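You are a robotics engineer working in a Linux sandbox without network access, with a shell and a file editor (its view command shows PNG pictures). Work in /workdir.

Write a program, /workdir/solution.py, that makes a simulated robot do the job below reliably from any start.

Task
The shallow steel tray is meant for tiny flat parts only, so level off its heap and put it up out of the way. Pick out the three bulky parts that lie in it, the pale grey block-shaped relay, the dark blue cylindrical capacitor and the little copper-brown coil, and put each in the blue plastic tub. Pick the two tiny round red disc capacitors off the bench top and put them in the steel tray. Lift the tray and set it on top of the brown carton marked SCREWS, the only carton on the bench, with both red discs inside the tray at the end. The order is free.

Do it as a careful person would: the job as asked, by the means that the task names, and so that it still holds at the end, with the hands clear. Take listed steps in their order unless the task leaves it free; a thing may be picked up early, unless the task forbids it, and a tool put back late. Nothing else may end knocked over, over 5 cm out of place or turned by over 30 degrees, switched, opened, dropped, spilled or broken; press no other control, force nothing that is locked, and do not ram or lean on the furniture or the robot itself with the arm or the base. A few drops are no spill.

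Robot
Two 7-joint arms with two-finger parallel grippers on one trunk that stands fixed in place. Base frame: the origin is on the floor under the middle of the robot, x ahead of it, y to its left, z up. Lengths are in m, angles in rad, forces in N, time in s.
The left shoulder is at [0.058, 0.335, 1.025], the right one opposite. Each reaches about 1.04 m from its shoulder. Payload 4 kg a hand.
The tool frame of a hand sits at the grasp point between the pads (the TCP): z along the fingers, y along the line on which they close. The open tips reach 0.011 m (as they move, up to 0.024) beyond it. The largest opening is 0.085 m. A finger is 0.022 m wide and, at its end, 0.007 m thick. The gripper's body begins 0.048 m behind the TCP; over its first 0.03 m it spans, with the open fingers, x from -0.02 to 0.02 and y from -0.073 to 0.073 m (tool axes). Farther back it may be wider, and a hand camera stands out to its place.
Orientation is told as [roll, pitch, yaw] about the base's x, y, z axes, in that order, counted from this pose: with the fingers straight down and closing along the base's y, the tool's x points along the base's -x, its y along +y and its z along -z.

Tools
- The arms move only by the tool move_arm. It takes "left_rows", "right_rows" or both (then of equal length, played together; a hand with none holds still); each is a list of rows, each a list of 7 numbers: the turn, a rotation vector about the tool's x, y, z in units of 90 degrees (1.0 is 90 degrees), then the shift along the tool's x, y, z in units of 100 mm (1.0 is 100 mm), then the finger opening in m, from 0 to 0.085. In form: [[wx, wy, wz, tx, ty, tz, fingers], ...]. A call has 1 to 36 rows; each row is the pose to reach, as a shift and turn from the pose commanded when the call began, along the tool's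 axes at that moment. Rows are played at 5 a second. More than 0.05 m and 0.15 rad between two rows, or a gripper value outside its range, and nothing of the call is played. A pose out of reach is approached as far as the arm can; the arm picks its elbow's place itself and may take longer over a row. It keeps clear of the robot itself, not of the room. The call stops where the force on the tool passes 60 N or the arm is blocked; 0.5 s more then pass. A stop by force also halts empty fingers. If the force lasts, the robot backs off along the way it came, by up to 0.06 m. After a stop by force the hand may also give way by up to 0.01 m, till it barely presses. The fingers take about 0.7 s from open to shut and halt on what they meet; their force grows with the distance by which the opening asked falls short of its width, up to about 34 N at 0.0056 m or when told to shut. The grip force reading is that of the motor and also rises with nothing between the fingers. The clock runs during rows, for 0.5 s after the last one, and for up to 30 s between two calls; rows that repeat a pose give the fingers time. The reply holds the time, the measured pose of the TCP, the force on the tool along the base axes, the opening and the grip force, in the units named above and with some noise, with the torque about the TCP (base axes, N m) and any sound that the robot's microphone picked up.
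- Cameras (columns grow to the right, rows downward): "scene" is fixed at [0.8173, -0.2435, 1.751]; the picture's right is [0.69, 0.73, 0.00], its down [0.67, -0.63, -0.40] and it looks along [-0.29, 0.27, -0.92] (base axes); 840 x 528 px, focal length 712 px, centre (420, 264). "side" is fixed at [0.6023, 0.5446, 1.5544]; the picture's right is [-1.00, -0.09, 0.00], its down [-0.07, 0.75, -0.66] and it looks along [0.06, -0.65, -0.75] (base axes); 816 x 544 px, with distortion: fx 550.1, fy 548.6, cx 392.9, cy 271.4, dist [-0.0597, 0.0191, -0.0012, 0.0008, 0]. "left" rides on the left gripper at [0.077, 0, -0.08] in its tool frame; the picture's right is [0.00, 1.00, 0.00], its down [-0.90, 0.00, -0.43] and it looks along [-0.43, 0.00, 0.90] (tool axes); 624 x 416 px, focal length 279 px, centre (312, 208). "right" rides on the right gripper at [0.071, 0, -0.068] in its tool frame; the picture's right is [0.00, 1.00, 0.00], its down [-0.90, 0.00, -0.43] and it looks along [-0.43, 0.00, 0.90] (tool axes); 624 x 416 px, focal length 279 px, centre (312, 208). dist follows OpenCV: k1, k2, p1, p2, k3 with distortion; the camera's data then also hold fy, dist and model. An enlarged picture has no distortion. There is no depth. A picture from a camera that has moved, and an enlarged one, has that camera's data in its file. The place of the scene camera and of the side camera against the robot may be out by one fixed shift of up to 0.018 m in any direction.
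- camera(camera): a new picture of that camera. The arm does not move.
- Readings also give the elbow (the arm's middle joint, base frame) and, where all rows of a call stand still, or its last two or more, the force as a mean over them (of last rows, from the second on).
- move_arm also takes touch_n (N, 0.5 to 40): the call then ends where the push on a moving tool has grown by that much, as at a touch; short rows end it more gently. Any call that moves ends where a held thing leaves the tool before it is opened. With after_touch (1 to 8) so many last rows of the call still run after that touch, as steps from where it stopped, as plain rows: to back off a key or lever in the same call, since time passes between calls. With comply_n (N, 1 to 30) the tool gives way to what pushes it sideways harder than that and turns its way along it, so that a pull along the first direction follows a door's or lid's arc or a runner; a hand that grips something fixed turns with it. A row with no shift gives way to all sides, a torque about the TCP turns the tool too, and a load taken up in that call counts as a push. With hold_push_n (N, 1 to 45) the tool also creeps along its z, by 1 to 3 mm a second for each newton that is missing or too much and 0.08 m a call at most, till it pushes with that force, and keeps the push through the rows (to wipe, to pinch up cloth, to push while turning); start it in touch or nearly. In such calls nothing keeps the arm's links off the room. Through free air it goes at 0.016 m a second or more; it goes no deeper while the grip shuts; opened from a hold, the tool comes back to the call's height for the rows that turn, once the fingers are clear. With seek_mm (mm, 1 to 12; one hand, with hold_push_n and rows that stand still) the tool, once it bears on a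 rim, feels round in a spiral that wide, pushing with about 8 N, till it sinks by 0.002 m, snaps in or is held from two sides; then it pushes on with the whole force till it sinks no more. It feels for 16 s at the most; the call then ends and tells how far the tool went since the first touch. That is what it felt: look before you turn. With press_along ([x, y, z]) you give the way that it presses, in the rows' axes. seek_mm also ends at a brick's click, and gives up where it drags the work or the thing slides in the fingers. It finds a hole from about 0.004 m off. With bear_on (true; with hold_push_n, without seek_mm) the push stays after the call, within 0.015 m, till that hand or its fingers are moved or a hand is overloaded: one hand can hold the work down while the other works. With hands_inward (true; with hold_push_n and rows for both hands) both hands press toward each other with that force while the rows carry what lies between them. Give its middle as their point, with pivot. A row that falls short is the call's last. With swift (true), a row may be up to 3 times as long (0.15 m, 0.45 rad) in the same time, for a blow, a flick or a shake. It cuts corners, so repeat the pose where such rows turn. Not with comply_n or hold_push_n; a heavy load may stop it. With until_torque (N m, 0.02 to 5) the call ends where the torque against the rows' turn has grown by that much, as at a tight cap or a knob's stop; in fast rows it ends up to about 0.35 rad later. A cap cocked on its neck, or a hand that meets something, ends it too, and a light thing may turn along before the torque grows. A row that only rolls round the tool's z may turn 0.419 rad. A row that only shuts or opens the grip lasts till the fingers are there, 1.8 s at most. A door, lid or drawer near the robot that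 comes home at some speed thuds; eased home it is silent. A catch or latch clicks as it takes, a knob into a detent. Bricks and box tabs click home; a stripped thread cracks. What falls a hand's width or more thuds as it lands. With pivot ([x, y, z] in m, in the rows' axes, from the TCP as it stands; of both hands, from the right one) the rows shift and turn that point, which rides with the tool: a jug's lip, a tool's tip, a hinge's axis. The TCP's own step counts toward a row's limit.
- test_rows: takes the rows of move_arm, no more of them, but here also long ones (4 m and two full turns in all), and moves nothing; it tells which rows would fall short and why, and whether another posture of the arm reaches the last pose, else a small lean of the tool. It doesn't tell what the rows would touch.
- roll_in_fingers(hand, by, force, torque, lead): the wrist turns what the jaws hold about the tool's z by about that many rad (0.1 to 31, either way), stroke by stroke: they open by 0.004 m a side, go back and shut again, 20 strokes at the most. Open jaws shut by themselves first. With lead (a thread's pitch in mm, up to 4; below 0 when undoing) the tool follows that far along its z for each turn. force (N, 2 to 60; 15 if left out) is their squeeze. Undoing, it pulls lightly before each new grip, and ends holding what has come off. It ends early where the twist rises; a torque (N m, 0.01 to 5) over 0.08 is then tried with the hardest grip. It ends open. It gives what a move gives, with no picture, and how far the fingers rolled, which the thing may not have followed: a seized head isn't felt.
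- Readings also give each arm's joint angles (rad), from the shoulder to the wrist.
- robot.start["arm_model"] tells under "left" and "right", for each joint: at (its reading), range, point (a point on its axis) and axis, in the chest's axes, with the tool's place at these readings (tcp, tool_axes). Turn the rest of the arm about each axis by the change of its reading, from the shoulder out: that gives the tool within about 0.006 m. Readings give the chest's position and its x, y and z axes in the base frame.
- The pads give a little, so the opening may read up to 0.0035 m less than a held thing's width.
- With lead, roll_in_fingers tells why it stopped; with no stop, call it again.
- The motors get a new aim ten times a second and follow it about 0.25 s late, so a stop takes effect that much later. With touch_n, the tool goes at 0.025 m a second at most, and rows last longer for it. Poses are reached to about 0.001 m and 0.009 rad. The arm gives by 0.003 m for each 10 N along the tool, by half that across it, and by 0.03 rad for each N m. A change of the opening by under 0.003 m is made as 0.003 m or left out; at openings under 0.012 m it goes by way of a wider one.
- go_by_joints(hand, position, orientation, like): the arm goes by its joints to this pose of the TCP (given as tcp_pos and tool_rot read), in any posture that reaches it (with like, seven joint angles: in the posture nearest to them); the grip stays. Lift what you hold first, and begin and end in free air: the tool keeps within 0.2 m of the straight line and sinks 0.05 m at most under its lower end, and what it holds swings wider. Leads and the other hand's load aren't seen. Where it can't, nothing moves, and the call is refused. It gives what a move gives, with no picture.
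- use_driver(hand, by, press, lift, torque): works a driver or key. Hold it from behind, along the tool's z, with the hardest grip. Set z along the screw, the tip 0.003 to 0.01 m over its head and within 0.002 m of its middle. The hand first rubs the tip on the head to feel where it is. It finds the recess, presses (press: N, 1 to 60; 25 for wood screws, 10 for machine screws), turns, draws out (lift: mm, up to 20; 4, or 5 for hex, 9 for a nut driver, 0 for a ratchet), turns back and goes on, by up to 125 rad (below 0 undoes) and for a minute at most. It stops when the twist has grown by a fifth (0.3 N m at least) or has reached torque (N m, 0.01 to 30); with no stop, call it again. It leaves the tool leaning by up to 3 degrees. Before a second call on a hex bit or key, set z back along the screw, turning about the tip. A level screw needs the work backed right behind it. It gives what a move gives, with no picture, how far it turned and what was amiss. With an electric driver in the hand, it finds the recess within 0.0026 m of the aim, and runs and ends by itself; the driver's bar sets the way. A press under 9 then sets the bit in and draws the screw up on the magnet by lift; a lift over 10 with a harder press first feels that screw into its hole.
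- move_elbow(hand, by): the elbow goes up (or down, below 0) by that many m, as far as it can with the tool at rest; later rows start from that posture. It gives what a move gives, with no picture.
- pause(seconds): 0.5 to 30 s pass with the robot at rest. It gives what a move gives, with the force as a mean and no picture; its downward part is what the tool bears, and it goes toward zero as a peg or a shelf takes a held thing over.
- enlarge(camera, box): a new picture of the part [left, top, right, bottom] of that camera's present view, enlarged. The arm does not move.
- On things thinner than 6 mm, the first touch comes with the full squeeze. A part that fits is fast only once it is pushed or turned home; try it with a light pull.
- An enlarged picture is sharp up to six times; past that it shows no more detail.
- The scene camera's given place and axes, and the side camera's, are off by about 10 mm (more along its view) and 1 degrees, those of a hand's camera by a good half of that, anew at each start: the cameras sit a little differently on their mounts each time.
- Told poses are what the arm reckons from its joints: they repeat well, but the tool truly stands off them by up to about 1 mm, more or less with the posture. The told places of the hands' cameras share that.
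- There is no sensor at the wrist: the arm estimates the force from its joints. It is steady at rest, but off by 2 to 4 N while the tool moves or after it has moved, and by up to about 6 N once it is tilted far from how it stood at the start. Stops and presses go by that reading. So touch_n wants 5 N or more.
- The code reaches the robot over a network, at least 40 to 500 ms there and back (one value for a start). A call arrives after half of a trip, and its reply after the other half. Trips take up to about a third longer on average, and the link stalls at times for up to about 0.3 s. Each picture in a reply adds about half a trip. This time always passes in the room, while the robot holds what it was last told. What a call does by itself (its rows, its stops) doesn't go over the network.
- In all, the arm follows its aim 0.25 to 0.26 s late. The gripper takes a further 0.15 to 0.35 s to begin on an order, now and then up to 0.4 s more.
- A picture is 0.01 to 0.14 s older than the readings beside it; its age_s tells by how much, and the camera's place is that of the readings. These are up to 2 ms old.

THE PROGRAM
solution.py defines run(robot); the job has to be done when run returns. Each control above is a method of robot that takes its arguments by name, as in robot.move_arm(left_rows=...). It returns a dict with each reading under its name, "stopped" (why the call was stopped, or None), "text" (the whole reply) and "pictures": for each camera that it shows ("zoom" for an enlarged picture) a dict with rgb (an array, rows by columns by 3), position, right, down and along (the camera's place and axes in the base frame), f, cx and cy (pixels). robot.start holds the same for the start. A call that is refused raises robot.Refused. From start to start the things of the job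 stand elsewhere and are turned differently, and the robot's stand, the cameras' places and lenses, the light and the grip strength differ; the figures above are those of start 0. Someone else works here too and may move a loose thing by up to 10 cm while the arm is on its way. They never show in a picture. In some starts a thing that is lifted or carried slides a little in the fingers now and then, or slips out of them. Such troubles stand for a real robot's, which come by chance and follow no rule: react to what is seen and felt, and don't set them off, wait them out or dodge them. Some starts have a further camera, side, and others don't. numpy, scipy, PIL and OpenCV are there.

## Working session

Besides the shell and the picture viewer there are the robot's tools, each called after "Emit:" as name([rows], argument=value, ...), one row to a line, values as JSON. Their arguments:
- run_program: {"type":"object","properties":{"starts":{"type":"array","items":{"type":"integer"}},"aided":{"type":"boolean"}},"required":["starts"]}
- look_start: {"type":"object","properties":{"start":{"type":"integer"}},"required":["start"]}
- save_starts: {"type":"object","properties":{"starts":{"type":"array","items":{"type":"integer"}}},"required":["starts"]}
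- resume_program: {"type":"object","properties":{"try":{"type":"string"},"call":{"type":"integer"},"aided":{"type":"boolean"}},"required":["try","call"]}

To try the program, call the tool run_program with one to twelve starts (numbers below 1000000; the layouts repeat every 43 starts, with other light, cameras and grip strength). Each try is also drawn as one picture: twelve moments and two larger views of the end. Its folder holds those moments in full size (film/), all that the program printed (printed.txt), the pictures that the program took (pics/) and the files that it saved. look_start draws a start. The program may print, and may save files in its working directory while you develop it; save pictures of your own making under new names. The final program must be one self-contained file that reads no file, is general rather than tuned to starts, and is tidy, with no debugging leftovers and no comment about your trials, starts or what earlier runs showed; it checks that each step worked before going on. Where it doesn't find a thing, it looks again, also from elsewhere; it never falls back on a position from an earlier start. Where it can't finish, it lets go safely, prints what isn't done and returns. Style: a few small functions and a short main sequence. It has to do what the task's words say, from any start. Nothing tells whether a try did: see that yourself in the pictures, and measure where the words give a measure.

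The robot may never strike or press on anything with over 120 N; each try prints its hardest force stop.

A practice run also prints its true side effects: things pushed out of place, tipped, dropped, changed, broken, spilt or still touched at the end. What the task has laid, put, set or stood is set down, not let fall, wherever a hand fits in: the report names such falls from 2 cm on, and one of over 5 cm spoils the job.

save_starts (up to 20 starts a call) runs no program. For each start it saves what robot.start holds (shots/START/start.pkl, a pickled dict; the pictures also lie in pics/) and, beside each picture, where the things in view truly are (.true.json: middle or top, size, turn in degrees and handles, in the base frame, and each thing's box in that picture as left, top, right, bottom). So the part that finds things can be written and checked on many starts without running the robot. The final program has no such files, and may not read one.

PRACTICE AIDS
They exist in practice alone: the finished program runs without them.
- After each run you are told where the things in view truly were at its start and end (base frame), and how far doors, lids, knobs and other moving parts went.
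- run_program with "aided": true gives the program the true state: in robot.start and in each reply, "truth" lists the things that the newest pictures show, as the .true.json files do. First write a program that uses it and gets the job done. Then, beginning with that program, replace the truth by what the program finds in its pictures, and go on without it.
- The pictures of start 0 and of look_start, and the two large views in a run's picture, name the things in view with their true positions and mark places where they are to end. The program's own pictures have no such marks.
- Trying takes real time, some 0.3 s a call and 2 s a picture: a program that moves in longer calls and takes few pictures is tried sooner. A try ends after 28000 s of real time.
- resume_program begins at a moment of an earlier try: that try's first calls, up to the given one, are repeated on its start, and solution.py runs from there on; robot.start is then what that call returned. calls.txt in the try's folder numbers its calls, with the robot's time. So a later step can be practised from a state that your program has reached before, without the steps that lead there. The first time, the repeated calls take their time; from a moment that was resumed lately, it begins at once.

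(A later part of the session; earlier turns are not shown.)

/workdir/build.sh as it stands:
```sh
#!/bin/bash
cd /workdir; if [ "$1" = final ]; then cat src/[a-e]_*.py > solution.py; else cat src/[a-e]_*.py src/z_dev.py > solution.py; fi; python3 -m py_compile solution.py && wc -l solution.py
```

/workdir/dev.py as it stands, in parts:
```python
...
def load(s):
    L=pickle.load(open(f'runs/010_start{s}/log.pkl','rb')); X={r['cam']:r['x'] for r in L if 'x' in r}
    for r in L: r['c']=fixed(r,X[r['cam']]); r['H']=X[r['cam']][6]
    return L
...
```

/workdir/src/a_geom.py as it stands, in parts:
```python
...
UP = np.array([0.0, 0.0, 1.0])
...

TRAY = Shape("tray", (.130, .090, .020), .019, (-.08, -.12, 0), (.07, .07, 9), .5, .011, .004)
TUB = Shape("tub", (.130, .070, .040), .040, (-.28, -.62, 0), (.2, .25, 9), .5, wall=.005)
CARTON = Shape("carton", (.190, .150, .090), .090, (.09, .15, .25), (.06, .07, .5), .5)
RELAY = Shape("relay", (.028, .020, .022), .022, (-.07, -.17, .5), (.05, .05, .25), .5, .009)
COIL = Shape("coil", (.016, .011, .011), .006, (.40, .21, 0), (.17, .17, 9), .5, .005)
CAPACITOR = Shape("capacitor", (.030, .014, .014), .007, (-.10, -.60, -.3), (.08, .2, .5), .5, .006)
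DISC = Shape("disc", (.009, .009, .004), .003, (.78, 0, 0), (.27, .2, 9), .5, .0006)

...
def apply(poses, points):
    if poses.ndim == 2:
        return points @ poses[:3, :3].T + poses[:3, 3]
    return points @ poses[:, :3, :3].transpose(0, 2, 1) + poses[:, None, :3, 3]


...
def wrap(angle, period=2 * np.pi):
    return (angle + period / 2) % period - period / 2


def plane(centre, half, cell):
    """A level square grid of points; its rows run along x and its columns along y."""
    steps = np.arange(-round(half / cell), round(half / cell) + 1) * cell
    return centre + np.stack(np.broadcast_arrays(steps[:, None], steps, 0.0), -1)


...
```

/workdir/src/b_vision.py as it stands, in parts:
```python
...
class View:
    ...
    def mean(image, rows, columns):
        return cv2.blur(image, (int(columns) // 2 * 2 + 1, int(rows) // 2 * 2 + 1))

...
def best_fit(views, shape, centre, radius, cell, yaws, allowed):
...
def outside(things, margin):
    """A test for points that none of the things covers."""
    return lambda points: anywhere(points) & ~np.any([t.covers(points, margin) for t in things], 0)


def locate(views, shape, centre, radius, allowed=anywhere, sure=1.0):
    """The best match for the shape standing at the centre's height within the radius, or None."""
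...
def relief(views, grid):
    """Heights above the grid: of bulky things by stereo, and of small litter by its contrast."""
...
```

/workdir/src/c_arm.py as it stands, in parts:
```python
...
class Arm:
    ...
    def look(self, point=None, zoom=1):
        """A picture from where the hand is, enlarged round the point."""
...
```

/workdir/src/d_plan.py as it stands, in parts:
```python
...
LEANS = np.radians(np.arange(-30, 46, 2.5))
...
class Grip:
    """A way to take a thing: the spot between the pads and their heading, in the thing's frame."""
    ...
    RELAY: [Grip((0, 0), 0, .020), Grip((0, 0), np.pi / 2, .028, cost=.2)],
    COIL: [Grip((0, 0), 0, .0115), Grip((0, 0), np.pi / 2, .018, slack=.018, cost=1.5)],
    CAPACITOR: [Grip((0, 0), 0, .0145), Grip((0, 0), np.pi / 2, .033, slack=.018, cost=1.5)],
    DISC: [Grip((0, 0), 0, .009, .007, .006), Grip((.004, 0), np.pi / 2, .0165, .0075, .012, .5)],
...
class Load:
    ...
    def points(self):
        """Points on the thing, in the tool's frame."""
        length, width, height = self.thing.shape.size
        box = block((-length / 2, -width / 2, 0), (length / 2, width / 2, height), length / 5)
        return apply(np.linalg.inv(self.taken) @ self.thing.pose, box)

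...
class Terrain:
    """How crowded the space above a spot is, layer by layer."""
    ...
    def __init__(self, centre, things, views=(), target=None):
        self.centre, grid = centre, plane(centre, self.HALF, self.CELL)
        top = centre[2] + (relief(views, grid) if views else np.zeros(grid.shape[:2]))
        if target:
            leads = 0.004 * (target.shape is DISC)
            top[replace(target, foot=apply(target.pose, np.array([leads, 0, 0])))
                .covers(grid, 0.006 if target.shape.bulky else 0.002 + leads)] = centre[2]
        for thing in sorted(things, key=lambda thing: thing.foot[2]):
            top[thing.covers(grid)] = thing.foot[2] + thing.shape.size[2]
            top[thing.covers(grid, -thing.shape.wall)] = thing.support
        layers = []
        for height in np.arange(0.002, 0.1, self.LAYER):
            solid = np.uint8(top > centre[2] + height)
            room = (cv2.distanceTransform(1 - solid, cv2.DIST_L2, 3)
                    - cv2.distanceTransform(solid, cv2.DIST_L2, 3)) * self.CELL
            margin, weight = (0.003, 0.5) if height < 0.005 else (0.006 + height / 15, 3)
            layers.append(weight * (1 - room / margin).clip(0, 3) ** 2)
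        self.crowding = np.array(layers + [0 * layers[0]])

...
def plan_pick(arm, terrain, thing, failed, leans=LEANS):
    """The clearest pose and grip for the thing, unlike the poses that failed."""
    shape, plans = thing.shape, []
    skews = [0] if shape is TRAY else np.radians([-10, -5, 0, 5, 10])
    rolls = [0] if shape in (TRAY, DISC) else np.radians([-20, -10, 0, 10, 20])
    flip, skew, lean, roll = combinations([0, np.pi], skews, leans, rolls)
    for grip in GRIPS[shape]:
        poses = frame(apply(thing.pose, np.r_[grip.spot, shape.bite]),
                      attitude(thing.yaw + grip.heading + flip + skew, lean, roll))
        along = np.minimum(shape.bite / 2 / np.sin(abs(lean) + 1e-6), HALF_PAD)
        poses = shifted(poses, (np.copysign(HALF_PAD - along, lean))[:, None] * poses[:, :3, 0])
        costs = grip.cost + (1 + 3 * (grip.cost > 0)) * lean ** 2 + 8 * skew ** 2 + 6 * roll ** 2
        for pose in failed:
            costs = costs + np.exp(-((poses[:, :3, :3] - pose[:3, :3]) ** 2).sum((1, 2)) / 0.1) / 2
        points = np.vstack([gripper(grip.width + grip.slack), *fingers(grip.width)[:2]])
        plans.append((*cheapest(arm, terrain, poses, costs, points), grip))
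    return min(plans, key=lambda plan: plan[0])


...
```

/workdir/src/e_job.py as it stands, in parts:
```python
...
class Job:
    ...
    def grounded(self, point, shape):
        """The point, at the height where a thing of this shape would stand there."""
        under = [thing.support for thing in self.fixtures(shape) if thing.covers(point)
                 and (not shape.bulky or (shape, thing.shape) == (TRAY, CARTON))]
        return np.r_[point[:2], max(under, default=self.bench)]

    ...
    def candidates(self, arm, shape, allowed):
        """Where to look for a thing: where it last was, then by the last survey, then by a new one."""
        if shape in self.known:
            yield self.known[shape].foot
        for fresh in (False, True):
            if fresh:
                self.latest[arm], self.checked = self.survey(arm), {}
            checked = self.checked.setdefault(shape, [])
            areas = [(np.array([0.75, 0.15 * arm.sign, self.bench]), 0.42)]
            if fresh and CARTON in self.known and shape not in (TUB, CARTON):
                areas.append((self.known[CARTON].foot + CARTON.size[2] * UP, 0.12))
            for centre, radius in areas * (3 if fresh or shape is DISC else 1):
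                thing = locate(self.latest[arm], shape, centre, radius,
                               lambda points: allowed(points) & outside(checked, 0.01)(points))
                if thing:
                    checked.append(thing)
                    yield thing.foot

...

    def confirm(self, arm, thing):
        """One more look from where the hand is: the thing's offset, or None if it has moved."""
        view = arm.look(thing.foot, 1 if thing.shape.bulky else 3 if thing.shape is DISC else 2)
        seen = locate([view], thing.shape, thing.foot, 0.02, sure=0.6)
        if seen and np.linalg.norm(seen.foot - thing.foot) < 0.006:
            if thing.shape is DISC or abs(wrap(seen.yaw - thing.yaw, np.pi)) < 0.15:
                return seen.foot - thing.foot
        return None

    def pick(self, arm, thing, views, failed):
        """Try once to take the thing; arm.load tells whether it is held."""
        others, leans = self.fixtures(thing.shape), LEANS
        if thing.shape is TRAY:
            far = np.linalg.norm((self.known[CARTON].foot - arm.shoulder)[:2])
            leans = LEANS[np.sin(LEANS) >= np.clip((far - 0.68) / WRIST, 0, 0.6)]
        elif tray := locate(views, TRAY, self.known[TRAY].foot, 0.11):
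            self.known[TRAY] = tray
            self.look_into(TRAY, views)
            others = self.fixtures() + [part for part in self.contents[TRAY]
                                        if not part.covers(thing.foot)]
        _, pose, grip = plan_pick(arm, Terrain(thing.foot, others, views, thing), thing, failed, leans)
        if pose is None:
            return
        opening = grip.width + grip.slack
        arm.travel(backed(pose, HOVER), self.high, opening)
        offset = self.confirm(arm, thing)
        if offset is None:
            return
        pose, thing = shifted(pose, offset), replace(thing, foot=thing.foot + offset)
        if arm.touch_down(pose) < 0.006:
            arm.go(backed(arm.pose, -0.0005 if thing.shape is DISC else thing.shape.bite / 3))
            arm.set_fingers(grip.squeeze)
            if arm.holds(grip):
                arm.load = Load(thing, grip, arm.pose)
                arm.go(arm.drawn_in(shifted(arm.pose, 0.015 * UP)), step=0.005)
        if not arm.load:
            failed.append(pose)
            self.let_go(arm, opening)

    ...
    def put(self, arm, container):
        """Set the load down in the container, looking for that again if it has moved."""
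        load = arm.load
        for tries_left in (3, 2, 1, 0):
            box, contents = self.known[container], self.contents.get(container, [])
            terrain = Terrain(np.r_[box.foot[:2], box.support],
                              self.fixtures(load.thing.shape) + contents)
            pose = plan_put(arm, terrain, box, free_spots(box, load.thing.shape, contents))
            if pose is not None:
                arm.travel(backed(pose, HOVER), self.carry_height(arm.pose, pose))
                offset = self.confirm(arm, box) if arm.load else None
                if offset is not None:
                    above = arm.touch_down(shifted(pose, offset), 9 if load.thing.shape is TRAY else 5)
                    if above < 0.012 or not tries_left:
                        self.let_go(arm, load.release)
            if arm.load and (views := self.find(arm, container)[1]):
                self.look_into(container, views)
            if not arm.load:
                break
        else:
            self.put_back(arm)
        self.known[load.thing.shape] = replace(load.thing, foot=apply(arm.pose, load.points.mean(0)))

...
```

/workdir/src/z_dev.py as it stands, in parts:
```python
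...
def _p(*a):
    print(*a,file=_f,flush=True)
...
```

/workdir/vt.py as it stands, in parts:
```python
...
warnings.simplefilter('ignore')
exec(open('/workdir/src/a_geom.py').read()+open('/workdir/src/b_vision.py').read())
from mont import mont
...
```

View /tmp/m.png

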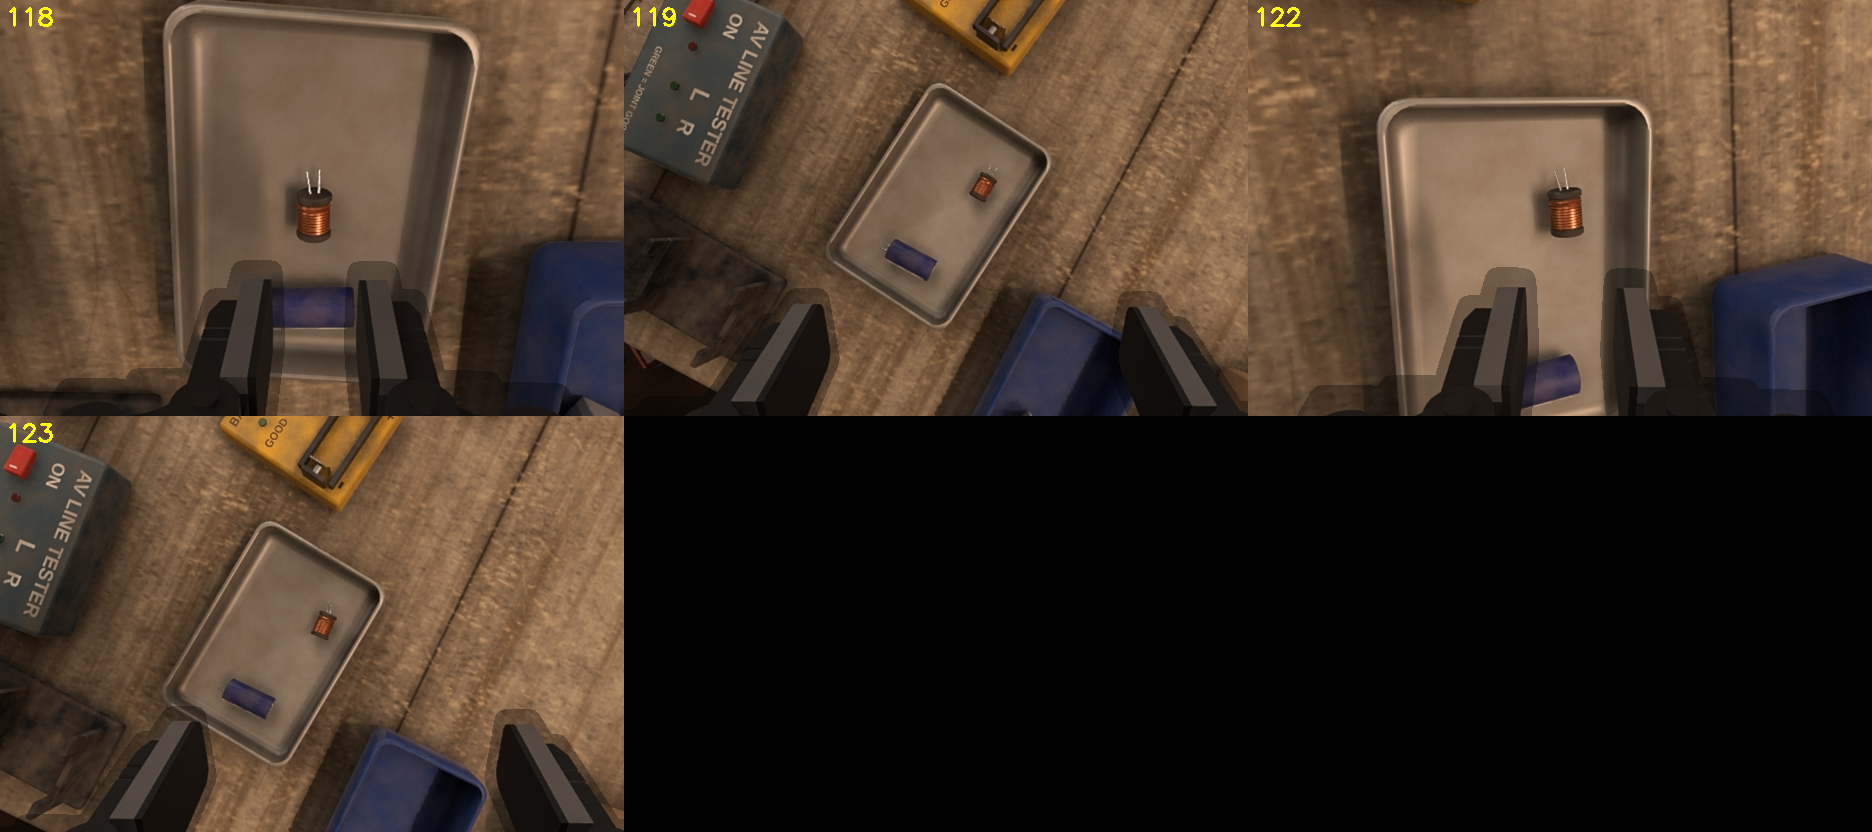

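```bash
cd /workdir && python3 - <<'E'
def sub(f,*pairs):
    s=open(f).read()
    for a,b in zip(pairs[::2],pairs[1::2]):
        assert a in s,(f,a); s=s.replace(a,b)
    open(f,'w').write(s)
open('ed.py','w').write('''def sub(f,*pairs):
    f='/workdir/src/'+f; s=open(f).read()
    for a,b in zip(pairs[::2],pairs[1::2]):
        assert a in s,(f,a); s=s.replace(a,b)
    open(f,'w').write(s)
def cut(f,a,b,new):
    f='/workdir/src/'+f; s=open(f).read(); i=s.index(a); j=s.index(b,i) if b else len(s); open(f,'w').write(s[:i]+new+s[j:])
''')
from ed import *
sub('a_geom.py','.5, .011, .004)','.8, .011, .004)','9), .5, wall','9), .8, wall','(.06, .07, .5), .5)','(.06, .07, .5), .7)','.25), .5, .009','.25), .8, .009','9), .5, .005)','9), .8, .005)','.5), .5, .006','.5), .8, .006','9), .5, .0006','9), .9, .0006')
sub('d_plan.py','np.radians([-20, -10, 0, 10, 20])','np.radians([-10, -5, 0, 5, 10])',
 '(1 + 3 * (grip.cost > 0)) * lean ** 2 + 8 * skew ** 2 + 6 * roll ** 2','2 * (abs(lean) - 0.3) ** 2 + 0.1 * (lean < 0) + 8 * skew ** 2 + 12 * roll ** 2',
 'COIL: [Grip((0, 0), 0, .0115), ','COIL: [Grip((0, 0), 0, .0115), Grip((0, 0), 0, .0115, .005, cost=.2),\n           ',
 'CAPACITOR: [Grip((0, 0), 0, .0145), ','CAPACITOR: [Grip((0, 0), 0, .0145), Grip((0, 0), 0, .0145, .005, cost=.2),\n                ')
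cut('e_job.py','    def confirm(','    def pick(','''    def confirm(self, arm, thing):
        """One more look from where the hand is: the thing's offset, or None if it has moved."""
        shape = thing.shape
        views = [arm.look(thing.foot, 1 if shape.bulky else 3 if shape is DISC else 2)]
        if shape.bulky:
            here = best_fit(views, shape, thing.foot, 0.005, 0.002, [thing.yaw], anywhere)
            rival = best_fit(views, shape, thing.foot, 0.11, 0.002, thing.yaw + np.linspace(-.6, .6, 9), anywhere)
            _p('    here %.2f rival %.2f' % (here.score, rival.score), np.round((rival.foot - thing.foot) * 1000))
            return np.zeros(3) if here.score > max(0.25, rival.score - 0.25) else None
        seen = locate(views, shape, thing.foot, 0.02, sure=0.8)
        if seen and np.linalg.norm(seen.foot - thing.foot) < 0.005:
            if shape is DISC or abs(wrap(seen.yaw - thing.yaw, np.pi)) < 0.2:
                return seen.foot - thing.foot
        return None

''')
sub('e_job.py','allowed(points) & outside(checked, 0.01)(points))','allowed(points) & outside(checked, 0.01)(points), 0.6)',
 '''            leans = LEANS[np''','''            others += self.contents.get(TRAY, [])
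            leans = LEANS[np''',
 'Terrain(thing.foot, others, views, thing)','Terrain(thing.foot + thing.shape.wall * UP, others, views, thing)',
 'thing.shape.bite / 3','thing.shape.bite / 4',
 'foot=apply(arm.pose, load.points.mean(0)))','foot=self.grounded(apply(arm.pose, load.points.mean(0)), load.thing.shape))',
 '''                    if above < 0.012 or not tries_left:''','''                    if arm.load: self.confirm(arm, box)
                    if above < 0.012 or not tries_left:''')
sub('d_plan.py','''top = centre[2] + (relief(views, grid) if views else np.zeros(grid.shape[:2]))''','''top = np.zeros(grid.shape[:2])
        if target:
            top = target.foot[2] + relief(views, plane(target.foot, self.HALF, self.CELL))''','''        if target:
            leads''','''            leads''')
E
./build.sh; cat > sm.sh <<'E'
#!/bin/bash
# summary of runs: ./sm.sh 013 014 ...
for r in "$@"; do for d in /workdir/runs/${r}_*; do echo "== $(basename $d) $(tail -1 $d/dev.txt) $(tail -1 $d/printed.txt)"; grep -E 'FAILED|MOVED|!!|False|Traceback|Error|None' $d/dev.txt | cut -c1-140; done; done
E
chmod +x sm.sh
```

```text
986 solution.py
```

Emit:
run_program(starts=[1,3,11,12,20,30], aided=true)

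```text
start 1: the program ran to its end; ended at 751 s after 370 calls; force stops 0; side effects: none; picture: runs/013_start1/film.png
truly, at the start (base frame, m): relay middle [0.77, -0.01, 0.775], turned -180.0 degrees; blue parts tub middle [0.65, -0.125, 0.78], turned -180.0 degrees; capacitor middle [0.692, -0.006, 0.771], turned -90.0 degrees; choke coil middle [0.734, -0.012, 0.77], turned -180.0 degrees; disc capacitor middle [0.863, 0.267, 0.762], turned -160.0 degrees; parts tray middle [0.73, -0.01, 0.77], turned 175.0 degrees; disc capacitor middle [0.881, 0.125, 0.762], turned 95.0 degrees; spares box middle [0.781, -0.266, 0.805], turned 99.0 degrees; far socket switch middle [0.573, 0.345, 0.798], turned to -10.0 degrees (shut -10.0, open 10.0); black plug adapter middle [0.564, 0.401, 0.812], turned -120.0 degrees; iron rest middle [0.615, 0.12, 0.782], turned -92.0 degrees; heat sink middle [0.624, 0.284, 0.775], turned -130.0 degrees; middle socket switch middle [0.595, 0.383, 0.798], turned to -10.0 degrees (shut -10.0, open 10.0); extension board middle [0.578, 0.393, 0.778], turned -120.0 degrees; orange iron plug middle [0.59, 0.434, 0.808], turned -120.0 degrees; near socket switch middle [0.616, 0.419, 0.798], turned to -10.0 degrees (shut -10.0, open 10.0)
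truly, at the end (base frame, m): relay middle [0.674, -0.124, 0.775], turned -93.0 degrees; blue parts tub middle [0.652, -0.124, 0.78], turned -180.0 degrees; capacitor middle [0.639, -0.114, 0.771], turned -63.0 degrees; choke coil middle [0.625, -0.127, 0.77], turned 176.0 degrees; disc capacitor middle [0.766, -0.267, 0.856], turned 169.0 degrees; parts tray middle [0.786, -0.266, 0.86], turned -170.0 degrees; disc capacitor middle [0.8, -0.26, 0.856], turned 81.0 degrees; spares box middle [0.781, -0.266, 0.805], turned 99.0 degrees; black plug adapter middle [0.564, 0.401, 0.812], turned -120.0 degrees; orange iron plug middle [0.59, 0.434, 0.808], turned -120.0 degrees; far socket switch middle [0.573, 0.345, 0.798], turned to -10.0 degrees (shut -10.0, open 10.0); middle socket switch middle [0.595, 0.383, 0.798], turned to -10.0 degrees (shut -10.0, open 10.0); extension board middle [0.578, 0.393, 0.778], turned -120.0 degrees; near socket switch middle [0.616, 0.419, 0.798], turned to -10.0 degrees (shut -10.0, open 10.0); soldering iron middle [0.621, 0.35, 0.773], turned -123.0 degrees; silver capacitor middle [0.679, 0.389, 0.767], turned -150.0 degrees
truly, parts that move: far socket switch turns from -10 (shut) to 10 (open) degrees: -10 at the start, -10 to -10 on the way, -10 at the end; middle socket switch turns from -10 (shut) to 10 (open) degrees: -10 at the start, -10 to -10 on the way, -10 at the end; near socket switch turns from -10 (shut) to 10 (open) degrees: -10 at the start, -10 to -10 on the way, -10 at the end; sprung battery contact slides from 0 (shut) to 4 (open) mm: -0 at the start, -0 to -0 on the way, -0 at the end; tester switch turns from -10 (shut) to 10 (open) degrees: -10 at the start, -10 to -10 on the way, -10 at the end;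 black test button slides from 0 (shut) to 1 (open) mm: -0 at the start, -0 to -0 on the way, -0 at the end; mains switch turns from -10 (shut) to 10 (open) degrees: 10 at the start, 10 to 10 on the way, 10 at the end; red slider slides from 0 (shut) to 12 (open) mm: -0 at the start, -0 to -0 on the way, -0 at the end
Not done: tray on the carton

start 3: the program ran to its end; ended at 834 s after 415 calls; force stops 0; side effects: none; picture: runs/013_start3/film.png
truly, at the start (base frame, m): relay middle [0.72, -0.01, 0.775], turned 180.0 degrees; blue parts tub middle [0.708, -0.122, 0.78], turned -176.0 degrees; capacitor middle [0.642, -0.006, 0.771], turned -90.0 degrees; choke coil middle [0.684, -0.012, 0.77], turned 180.0 degrees; disc capacitor middle [0.67, 0.409, 0.763], turned -139.0 degrees; parts tray middle [0.68, -0.01, 0.77], turned 175.0 degrees; disc capacitor middle [0.714, 0.32, 0.762], turned -70.0 degrees; spares box middle [0.701, -0.262, 0.805], turned -87.0 degrees; far socket switch middle [0.523, 0.345, 0.798], turned to -10.0 degrees (shut -10.0, open 10.0); black plug adapter middle [0.514, 0.401, 0.812], turned -120.0 degrees; middle socket switch middle [0.546, 0.383, 0.798], turned to -10.0 degrees (shut -10.0, open 10.0); heat sink middle [0.574, 0.284, 0.775], turned -130.0 degrees; orange iron plug middle [0.54, 0.434, 0.808], turned -120.0 degrees; extension board middle [0.529, 0.392, 0.778], turned -120.0 degrees; near socket switch middle [0.567, 0.419, 0.798], turned to -10.0 degrees (shut -10.0, open 10.0); soldering iron middle [0.571, 0.349, 0.773], turned -123.0 degrees
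truly, at the end (base frame, m): relay middle [0.671, -0.126, 0.775], turned -59.0 degrees; blue parts tub middle [0.707, -0.118, 0.78], turned -175.0 degrees; capacitor middle [0.727, -0.141, 0.771], turned -176.0 degrees; choke coil middle [0.742, -0.12, 0.77], turned 146.0 degrees; disc capacitor middle [0.725, -0.262, 0.856], turned -21.0 degrees; parts tray middle [0.707, -0.262, 0.86], turned -178.0 degrees; disc capacitor middle [0.686, -0.263, 0.856], turned -177.0 degrees; spares box middle [0.701, -0.262, 0.805], turned -87.0 degrees; black plug adapter middle [0.514, 0.401, 0.812], turned -120.0 degrees; orange iron plug middle [0.54, 0.434, 0.808], turned -120.0 degrees; middle socket switch middle [0.546, 0.383, 0.798], turned to -10.0 degrees (shut -10.0, open 10.0); far socket switch middle [0.523, 0.345, 0.798], turned to -10.0 degrees (shut -10.0, open 10.0); near socket switch middle [0.567, 0.419, 0.798], turned to -10.0 degrees (shut -10.0, open 10.0); extension board middle [0.529, 0.392, 0.778], turned -120.0 degrees; soldering iron middle [0.571, 0.349, 0.773], turned -123.0 degrees; silver capacitor middle [0.629, 0.388, 0.767], turned -150.0 degrees
truly, parts that move: far socket switch turns from -10 (shut) to 10 (open) degrees: -10 at the start, -10 to -10 on the way, -10 at the end; middle socket switch turns from -10 (shut) to 10 (open) degrees: -10 at the start, -10 to -10 on the way, -10 at the end; near socket switch turns from -10 (shut) to 10 (open) degrees: -10 at the start, -10 to -10 on the way, -10 at the end; sprung battery contact slides from 0 (shut) to 4 (open) mm: -0 at the start, -0 to -0 on the way, -0 at the end; black test button slides from 0 (shut) to 1 (open) mm: -0 at the start, -0 to -0 on the way, -0 at the end;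 tester switch turns from -10 (shut) to 10 (open) degrees: -10 at the start, -10 to -10 on the way, -10 at the end; red slider slides from 0 (shut) to 12 (open) mm: -0 at the start, -0 to -0 on the way, -0 at the end
Not done: tray on the carton

start 11: the program ran to its end; ended at 421 s after 239 calls; force stops 0; side effects: none; picture: runs/013_start11/film.png
truly, at the start (base frame, m): relay middle [0.77, -0.01, 0.775], turned 180.0 degrees; blue parts tub middle [0.65, -0.125, 0.78], turned 180.0 degrees; capacitor middle [0.692, -0.006, 0.771], turned -90.0 degrees; choke coil middle [0.734, -0.012, 0.77], turned 180.0 degrees; disc capacitor middle [0.879, 0.127, 0.762], turned -153.0 degrees; parts tray middle [0.73, -0.01, 0.77], turned 175.0 degrees; disc capacitor middle [0.789, 0.215, 0.762], turned -94.0 degrees; spares box middle [0.74, -0.271, 0.805], turned 88.0 degrees; far socket switch middle [0.573, 0.345, 0.798], turned to -10.0 degrees (shut -10.0, open 10.0); black plug adapter middle [0.564, 0.401, 0.812], turned -120.0 degrees; heat sink middle [0.624, 0.284, 0.775], turned -130.0 degrees; iron rest middle [0.615, 0.12, 0.782], turned -92.0 degrees; middle socket switch middle [0.596, 0.383, 0.798], turned to -10.0 degrees (shut -10.0, open 10.0); extension board middle [0.579, 0.392, 0.778], turned -120.0 degrees; orange iron plug middle [0.59, 0.434, 0.808], turned -120.0 degrees; near socket switch middle [0.617, 0.419, 0.798], turned to -10.0 degrees (shut -10.0, open 10.0)
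truly, at the end (base frame, m): relay middle [0.674, -0.123, 0.775], turned -92.0 degrees; blue parts tub middle [0.651, -0.124, 0.78], turned 180.0 degrees; capacitor middle [0.636, -0.134, 0.771], turned -120.0 degrees; choke coil middle [0.621, -0.124, 0.77], turned -177.0 degrees; disc capacitor middle [0.723, -0.273, 0.856], turned 167.0 degrees; parts tray middle [0.742, -0.271, 0.86], turned -173.0 degrees; disc capacitor middle [0.762, -0.272, 0.856], turned -20.0 degrees; spares box middle [0.74, -0.271, 0.805], turned 88.0 degrees; black plug adapter middle [0.564, 0.401, 0.812], turned -120.0 degrees; orange iron plug middle [0.59, 0.434, 0.808], turned -120.0 degrees; far socket switch middle [0.573, 0.345, 0.798], turned to -10.0 degrees (shut -10.0, open 10.0); middle socket switch middle [0.596, 0.383, 0.798], turned to -10.0 degrees (shut -10.0, open 10.0); extension board middle [0.579, 0.392, 0.778], turned -120.0 degrees; near socket switch middle [0.617, 0.419, 0.798], turned to -10.0 degrees (shut -10.0, open 10.0); soldering iron middle [0.621, 0.349, 0.773], turned -123.0 degrees; silver capacitor middle [0.679, 0.388, 0.767], turned -150.0 degrees
truly, parts that move: far socket switch turns from -10 (shut) to 10 (open) degrees: -10 at the start, -10 to -10 on the way, -10 at the end; middle socket switch turns from -10 (shut) to 10 (open) degrees: -10 at the start, -10 to -10 on the way, -10 at the end; near socket switch turns from -10 (shut) to 10 (open) degrees: -10 at the start, -10 to -10 on the way, -10 at the end; sprung battery contact slides from 0 (shut) to 4 (open) mm: -0 at the start, -0 to -0 on the way, -0 at the end; tester switch turns from -10 (shut) to 10 (open) degrees: -10 at the start, -10 to -10 on the way, -10 at the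 end; black test button slides from 0 (shut) to 1 (open) mm: -0 at the start, -0 to -0 on the way, -0 at the end; mains switch turns from -10 (shut) to 10 (open) degrees: 10 at the start, 10 to 10 on the way, 10 at the end; red slider slides from 0 (shut) to 12 (open) mm: -0 at the start, -0 to -0 on the way, -0 at the end
All done.

start 12: the program ran to its end; ended at 609 s after 347 calls; force stops 0; side effects: none; picture: runs/013_start12/film.png
truly, at the start (base frame, m): relay middle [0.72, -0.01, 0.775], turned 180.0 degrees; blue parts tub middle [0.797, -0.188, 0.78], turned 133.0 degrees; capacitor middle [0.642, -0.006, 0.771], turned -90.0 degrees; choke coil middle [0.684, -0.012, 0.77], turned 180.0 degrees; disc capacitor middle [0.671, 0.087, 0.762], turned -21.0 degrees; parts tray middle [0.68, -0.01, 0.77], turned 175.0 degrees; disc capacitor middle [0.802, 0.368, 0.762], turned -145.0 degrees; spares box middle [0.601, -0.189, 0.805], turned -173.0 degrees; far socket switch middle [0.523, 0.345, 0.798], turned to -10.0 degrees (shut -10.0, open 10.0); iron rest middle [0.565, 0.12, 0.782], turned -92.0 degrees; heat sink middle [0.574, 0.284, 0.775], turned -130.0 degrees; black plug adapter middle [0.514, 0.401, 0.812], turned -120.0 degrees; middle socket switch middle [0.546, 0.383, 0.798], turned to -10.0 degrees (shut -10.0, open 10.0); AV line tester middle [0.68, 0.15, 0.777], turned -176.0 degrees; tester switch middle [0.715, 0.162, 0.795], turned to -10.0 degrees (shut -10.0, open 10.0); extension board middle [0.529, 0.392, 0.778], turned -120.0 degrees
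truly, at the end (base frame, m): relay middle [0.782, -0.169, 0.775], turned -139.0 degrees; blue parts tub middle [0.798, -0.188, 0.78], turned 132.0 degrees; capacitor middle [0.806, -0.199, 0.771], turned 142.0 degrees; choke coil middle [0.826, -0.222, 0.77], turned -177.0 degrees; disc capacitor middle [0.592, -0.195, 0.856], turned -1.0 degrees; parts tray middle [0.604, -0.19, 0.86], turned -163.0 degrees; disc capacitor middle [0.614, -0.184, 0.856], turned 179.0 degrees; spares box middle [0.601, -0.189, 0.805], turned -173.0 degrees; black plug adapter middle [0.514, 0.401, 0.812], turned -120.0 degrees; orange iron plug middle [0.54, 0.434, 0.808], turned -120.0 degrees; middle socket switch middle [0.546, 0.383, 0.798], turned to -10.0 degrees (shut -10.0, open 10.0); far socket switch middle [0.523, 0.345, 0.798], turned to -10.0 degrees (shut -10.0, open 10.0); near socket switch middle [0.567, 0.419, 0.798], turned to -10.0 degrees (shut -10.0, open 10.0); extension board middle [0.529, 0.392, 0.778], turned -120.0 degrees; soldering iron middle [0.571, 0.349, 0.773], turned -123.0 degrees; silver capacitor middle [0.629, 0.388, 0.767], turned -150.0 degrees
truly, parts that move: far socket switch turns from -10 (shut) to 10 (open) degrees: -10 at the start, -10 to -10 on the way, -10 at the end; middle socket switch turns from -10 (shut) to 10 (open) degrees: -10 at the start, -10 to -10 on the way, -10 at the end; tester switch turns from -10 (shut) to 10 (open) degrees: -10 at the start, -10 to -10 on the way, -10 at the end; near socket switch turns from -10 (shut) to 10 (open) degrees: -10 at the start, -10 to -10 on the way, -10 at the end; sprung battery contact slides from 0 (shut) to 4 (open) mm: -0 at the start, -0 to -0 on the way, -0 at the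 end; black test button slides from 0 (shut) to 1 (open) mm: -0 at the start, -0 to -0 on the way, -0 at the end; mains switch turns from -10 (shut) to 10 (open) degrees: 10 at the start, 10 to 10 on the way, 10 at the end; red slider slides from 0 (shut) to 12 (open) mm: -0 at the start, -0 to -0 on the way, -0 at the end
Not done: tray on the carton

start 20: the program ran to its end; ended at 517 s after 325 calls; force stops 0; side effects: resistor was pushed out of place; picture: runs/013_start20/film.png
truly, at the start (base frame, m): relay middle [0.77, 0.04, 0.775], turned 180.0 degrees; blue parts tub middle [0.65, -0.075, 0.78], turned 180.0 degrees; capacitor middle [0.692, 0.044, 0.771], turned -90.0 degrees; choke coil middle [0.734, 0.038, 0.77], turned 180.0 degrees; disc capacitor middle [0.78, 0.278, 0.764], turned 91.0 degrees; parts tray middle [0.73, 0.04, 0.77], turned 175.0 degrees; disc capacitor middle [0.88, 0.379, 0.762], turned -11.0 degrees; spares box middle [0.623, -0.238, 0.805], turned -173.0 degrees; mains switch middle [0.528, -0.234, 0.637], turned to 10.0 degrees (shut -10.0, open 10.0); iron rest middle [0.615, 0.17, 0.782], turned -92.0 degrees; far socket switch middle [0.573, 0.395, 0.798], turned to -10.0 degrees (shut -10.0, open 10.0); black plug adapter middle [0.564, 0.451, 0.812], turned -120.0 degrees; heat sink middle [0.624, 0.334, 0.775], turned -130.0 degrees; middle socket switch middle [0.596, 0.433, 0.798], turned to -10.0 degrees (shut -10.0, open 10.0); extension board middle [0.579, 0.442, 0.778], turned -120.0 degrees; orange iron plug middle [0.59, 0.484, 0.808], turned -120.0 degrees
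truly, at the end (base frame, m): relay middle [0.676, -0.075, 0.775], turned -111.0 degrees; blue parts tub middle [0.655, -0.074, 0.78], turned -180.0 degrees; capacitor middle [0.64, -0.063, 0.771], turned 134.0 degrees; choke coil middle [0.62, -0.069, 0.77], turned -86.0 degrees; disc capacitor middle [0.635, -0.234, 0.856], turned 161.0 degrees; parts tray middle [0.624, -0.237, 0.86], turned -173.0 degrees; disc capacitor middle [0.616, -0.24, 0.856], turned -16.0 degrees; spares box middle [0.623, -0.238, 0.805], turned -173.0 degrees; black plug adapter middle [0.564, 0.451, 0.812], turned -120.0 degrees; orange iron plug middle [0.59, 0.484, 0.808], turned -120.0 degrees; far socket switch middle [0.573, 0.395, 0.798], turned to -10.0 degrees (shut -10.0, open 10.0); middle socket switch middle [0.596, 0.433, 0.798], turned to -10.0 degrees (shut -10.0, open 10.0); extension board middle [0.579, 0.442, 0.778], turned -120.0 degrees; near socket switch middle [0.617, 0.469, 0.798], turned to -10.0 degrees (shut -10.0, open 10.0); soldering iron middle [0.621, 0.399, 0.773], turned -123.0 degrees; heat sink middle [0.624, 0.334, 0.775], turned -130.0 degrees
truly, parts that move: mains switch turns from -10 (shut) to 10 (open) degrees: 10 at the start, 10 to 10 on the way, 10 at the end; far socket switch turns from -10 (shut) to 10 (open) degrees: -10 at the start, -10 to -10 on the way, -10 at the end; middle socket switch turns from -10 (shut) to 10 (open) degrees: -10 at the start, -10 to -10 on the way, -10 at the end; near socket switch turns from -10 (shut) to 10 (open) degrees: -10 at the start, -10 to -10 on the way, -10 at the end; sprung battery contact slides from 0 (shut) to 4 (open) mm: -0 at the start, -0 to -0 on the way, -0 at the end; black test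 button slides from 0 (shut) to 1 (open) mm: -0 at the start, -0 to -0 on the way, -0 at the end; tester switch turns from -10 (shut) to 10 (open) degrees: -10 at the start, -10 to -10 on the way, -10 at the end; red slider slides from 0 (shut) to 12 (open) mm: -0 at the start, -0 to -0 on the way, -0 at the end
Not done: capacitor in the tub

start 30: the program ran to its end; ended at 918 s after 515 calls; force stops 0; side effects: none; picture: runs/013_start30/film.png
truly, at the start (base frame, m): relay middle [0.72, 0.04, 0.775], turned 180.0 degrees; blue parts tub middle [0.6, -0.075, 0.78], turned 180.0 degrees; capacitor middle [0.642, 0.044, 0.771], turned -90.0 degrees; choke coil middle [0.684, 0.038, 0.77], turned 180.0 degrees; disc capacitor middle [0.63, 0.131, 0.762], turned 34.0 degrees; parts tray middle [0.68, 0.04, 0.77], turned 175.0 degrees; disc capacitor middle [0.704, 0.343, 0.762], turned 93.0 degrees; spares box middle [0.779, -0.129, 0.805], turned -4.0 degrees; far socket switch middle [0.523, 0.395, 0.798], turned to -10.0 degrees (shut -10.0, open 10.0); black plug adapter middle [0.514, 0.451, 0.812], turned -120.0 degrees; middle socket switch middle [0.546, 0.433, 0.798], turned to -10.0 degrees (shut -10.0, open 10.0); heat sink middle [0.574, 0.334, 0.775], turned -130.0 degrees; orange iron plug middle [0.54, 0.484, 0.808], turned -120.0 degrees; extension board middle [0.529, 0.442, 0.778], turned -120.0 degrees; iron rest middle [0.565, 0.17, 0.782], turned -92.0 degrees; near socket switch middle [0.567, 0.469, 0.798], turned to -10.0 degrees (shut -10.0, open 10.0)
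truly, at the end (base frame, m): relay middle [0.593, -0.073, 0.775], turned -91.0 degrees; blue parts tub middle [0.604, -0.075, 0.78], turned 180.0 degrees; capacitor middle [0.558, -0.074, 0.781], turned 178.0 degrees; choke coil middle [0.639, -0.074, 0.77], turned -180.0 degrees; disc capacitor middle [0.791, -0.127, 0.856], turned 177.0 degrees; parts tray middle [0.782, -0.13, 0.86], turned -164.0 degrees; disc capacitor middle [0.766, -0.138, 0.856], turned -82.0 degrees; spares box middle [0.779, -0.129, 0.805], turned -4.0 degrees; black plug adapter middle [0.514, 0.451, 0.812], turned -120.0 degrees; orange iron plug middle [0.54, 0.484, 0.808], turned -120.0 degrees; far socket switch middle [0.523, 0.395, 0.798], turned to -10.0 degrees (shut -10.0, open 10.0); middle socket switch middle [0.546, 0.433, 0.798], turned to -10.0 degrees (shut -10.0, open 10.0); near socket switch middle [0.567, 0.469, 0.798], turned to -10.0 degrees (shut -10.0, open 10.0); extension board middle [0.529, 0.442, 0.778], turned -120.0 degrees; soldering iron middle [0.571, 0.399, 0.773], turned -123.0 degrees; heat sink middle [0.574, 0.334, 0.775], turned -130.0 degrees
truly, parts that move: far socket switch turns from -10 (shut) to 10 (open) degrees: -10 at the start, -10 to -10 on the way, -10 at the end; middle socket switch turns from -10 (shut) to 10 (open) degrees: -10 at the start, -10 to -10 on the way, -10 at the end; near socket switch turns from -10 (shut) to 10 (open) degrees: -10 at the start, -10 to -10 on the way, -10 at the end; sprung battery contact slides from 0 (shut) to 4 (open) mm: -0 at the start, -0 to -0 on the way, -0 at the end; black test button slides from 0 (shut) to 1 (open) mm: -0 at the start, -0 to -0 on the way, -0 at the end; mains switch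 turns from -10 (shut) to 10 (open) degrees: 10 at the start, 10 to 10 on the way, 10 at the end; tester switch turns from -10 (shut) to 10 (open) degrees: -10 at the start, -10 to -10 on the way, -10 at the end; red slider slides from 0 (shut) to 12 (open) mm: -0 at the start, -0 to -0 on the way, -0 at the end
Not done: capacitor in the tub, tray on the carton
```

```bash
cd /workdir && ./sm.sh 013 | head -150
```

```text
== 013_start1 real 613 pics 147 Not done: tray on the carton
[111 221s] confirm MOVED cpu 0.1
[170 336s] is_round False cpu 0.0
[363 734s] deliver tray False ======== cpu 58.2
== 013_start11 real 347 pics 81 All done.
[171 305s] is_round False cpu 0.0
== 013_start12 real 542 pics 135 Not done: tray on the carton
[340 593s] deliver tray False ======== cpu 55.7
== 013_start20 real 427 pics 118 Not done: capacitor in the tub
[195 308s] deliver capacitor False ======== cpu 12.2
      !! 253 ['stopped in row 4 (left hand): the held thing left the tool; the commanded pose is now the measured one']
[255 409s] pick FAILED cpu 1.0
== 013_start3 real 651 pics 158 Not done: tray on the carton
[108 210s] pick FAILED cpu 1.2
[191 377s] is_round False cpu 0.0
[203 395s] is_round False cpu 0.0
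[221 430s] is_round False cpu 0.0
[227 438s] is_round False cpu 0.0
[233 447s] is_round False cpu 0.0
      !! 253 ['stopped in row 4 (left hand): the held thing left the tool; the commanded pose is now the measured one']
[255 488s] pick FAILED cpu 0.9
[408 813s] deliver tray False ======== cpu 48.8
== 013_start30 real 760 pics 196 Not done: capacitor in the tub, tray on the carton
[108 186s] pick FAILED cpu 1.2
[228 385s] deliver capacitor False ======== cpu 20.7
[257 441s] pick FAILED cpu 0.8
[275 471s] pick FAILED cpu 0.9
[293 502s] pick FAILED cpu 0.9
[508 902s] deliver tray False ======== cpu 55.5
```

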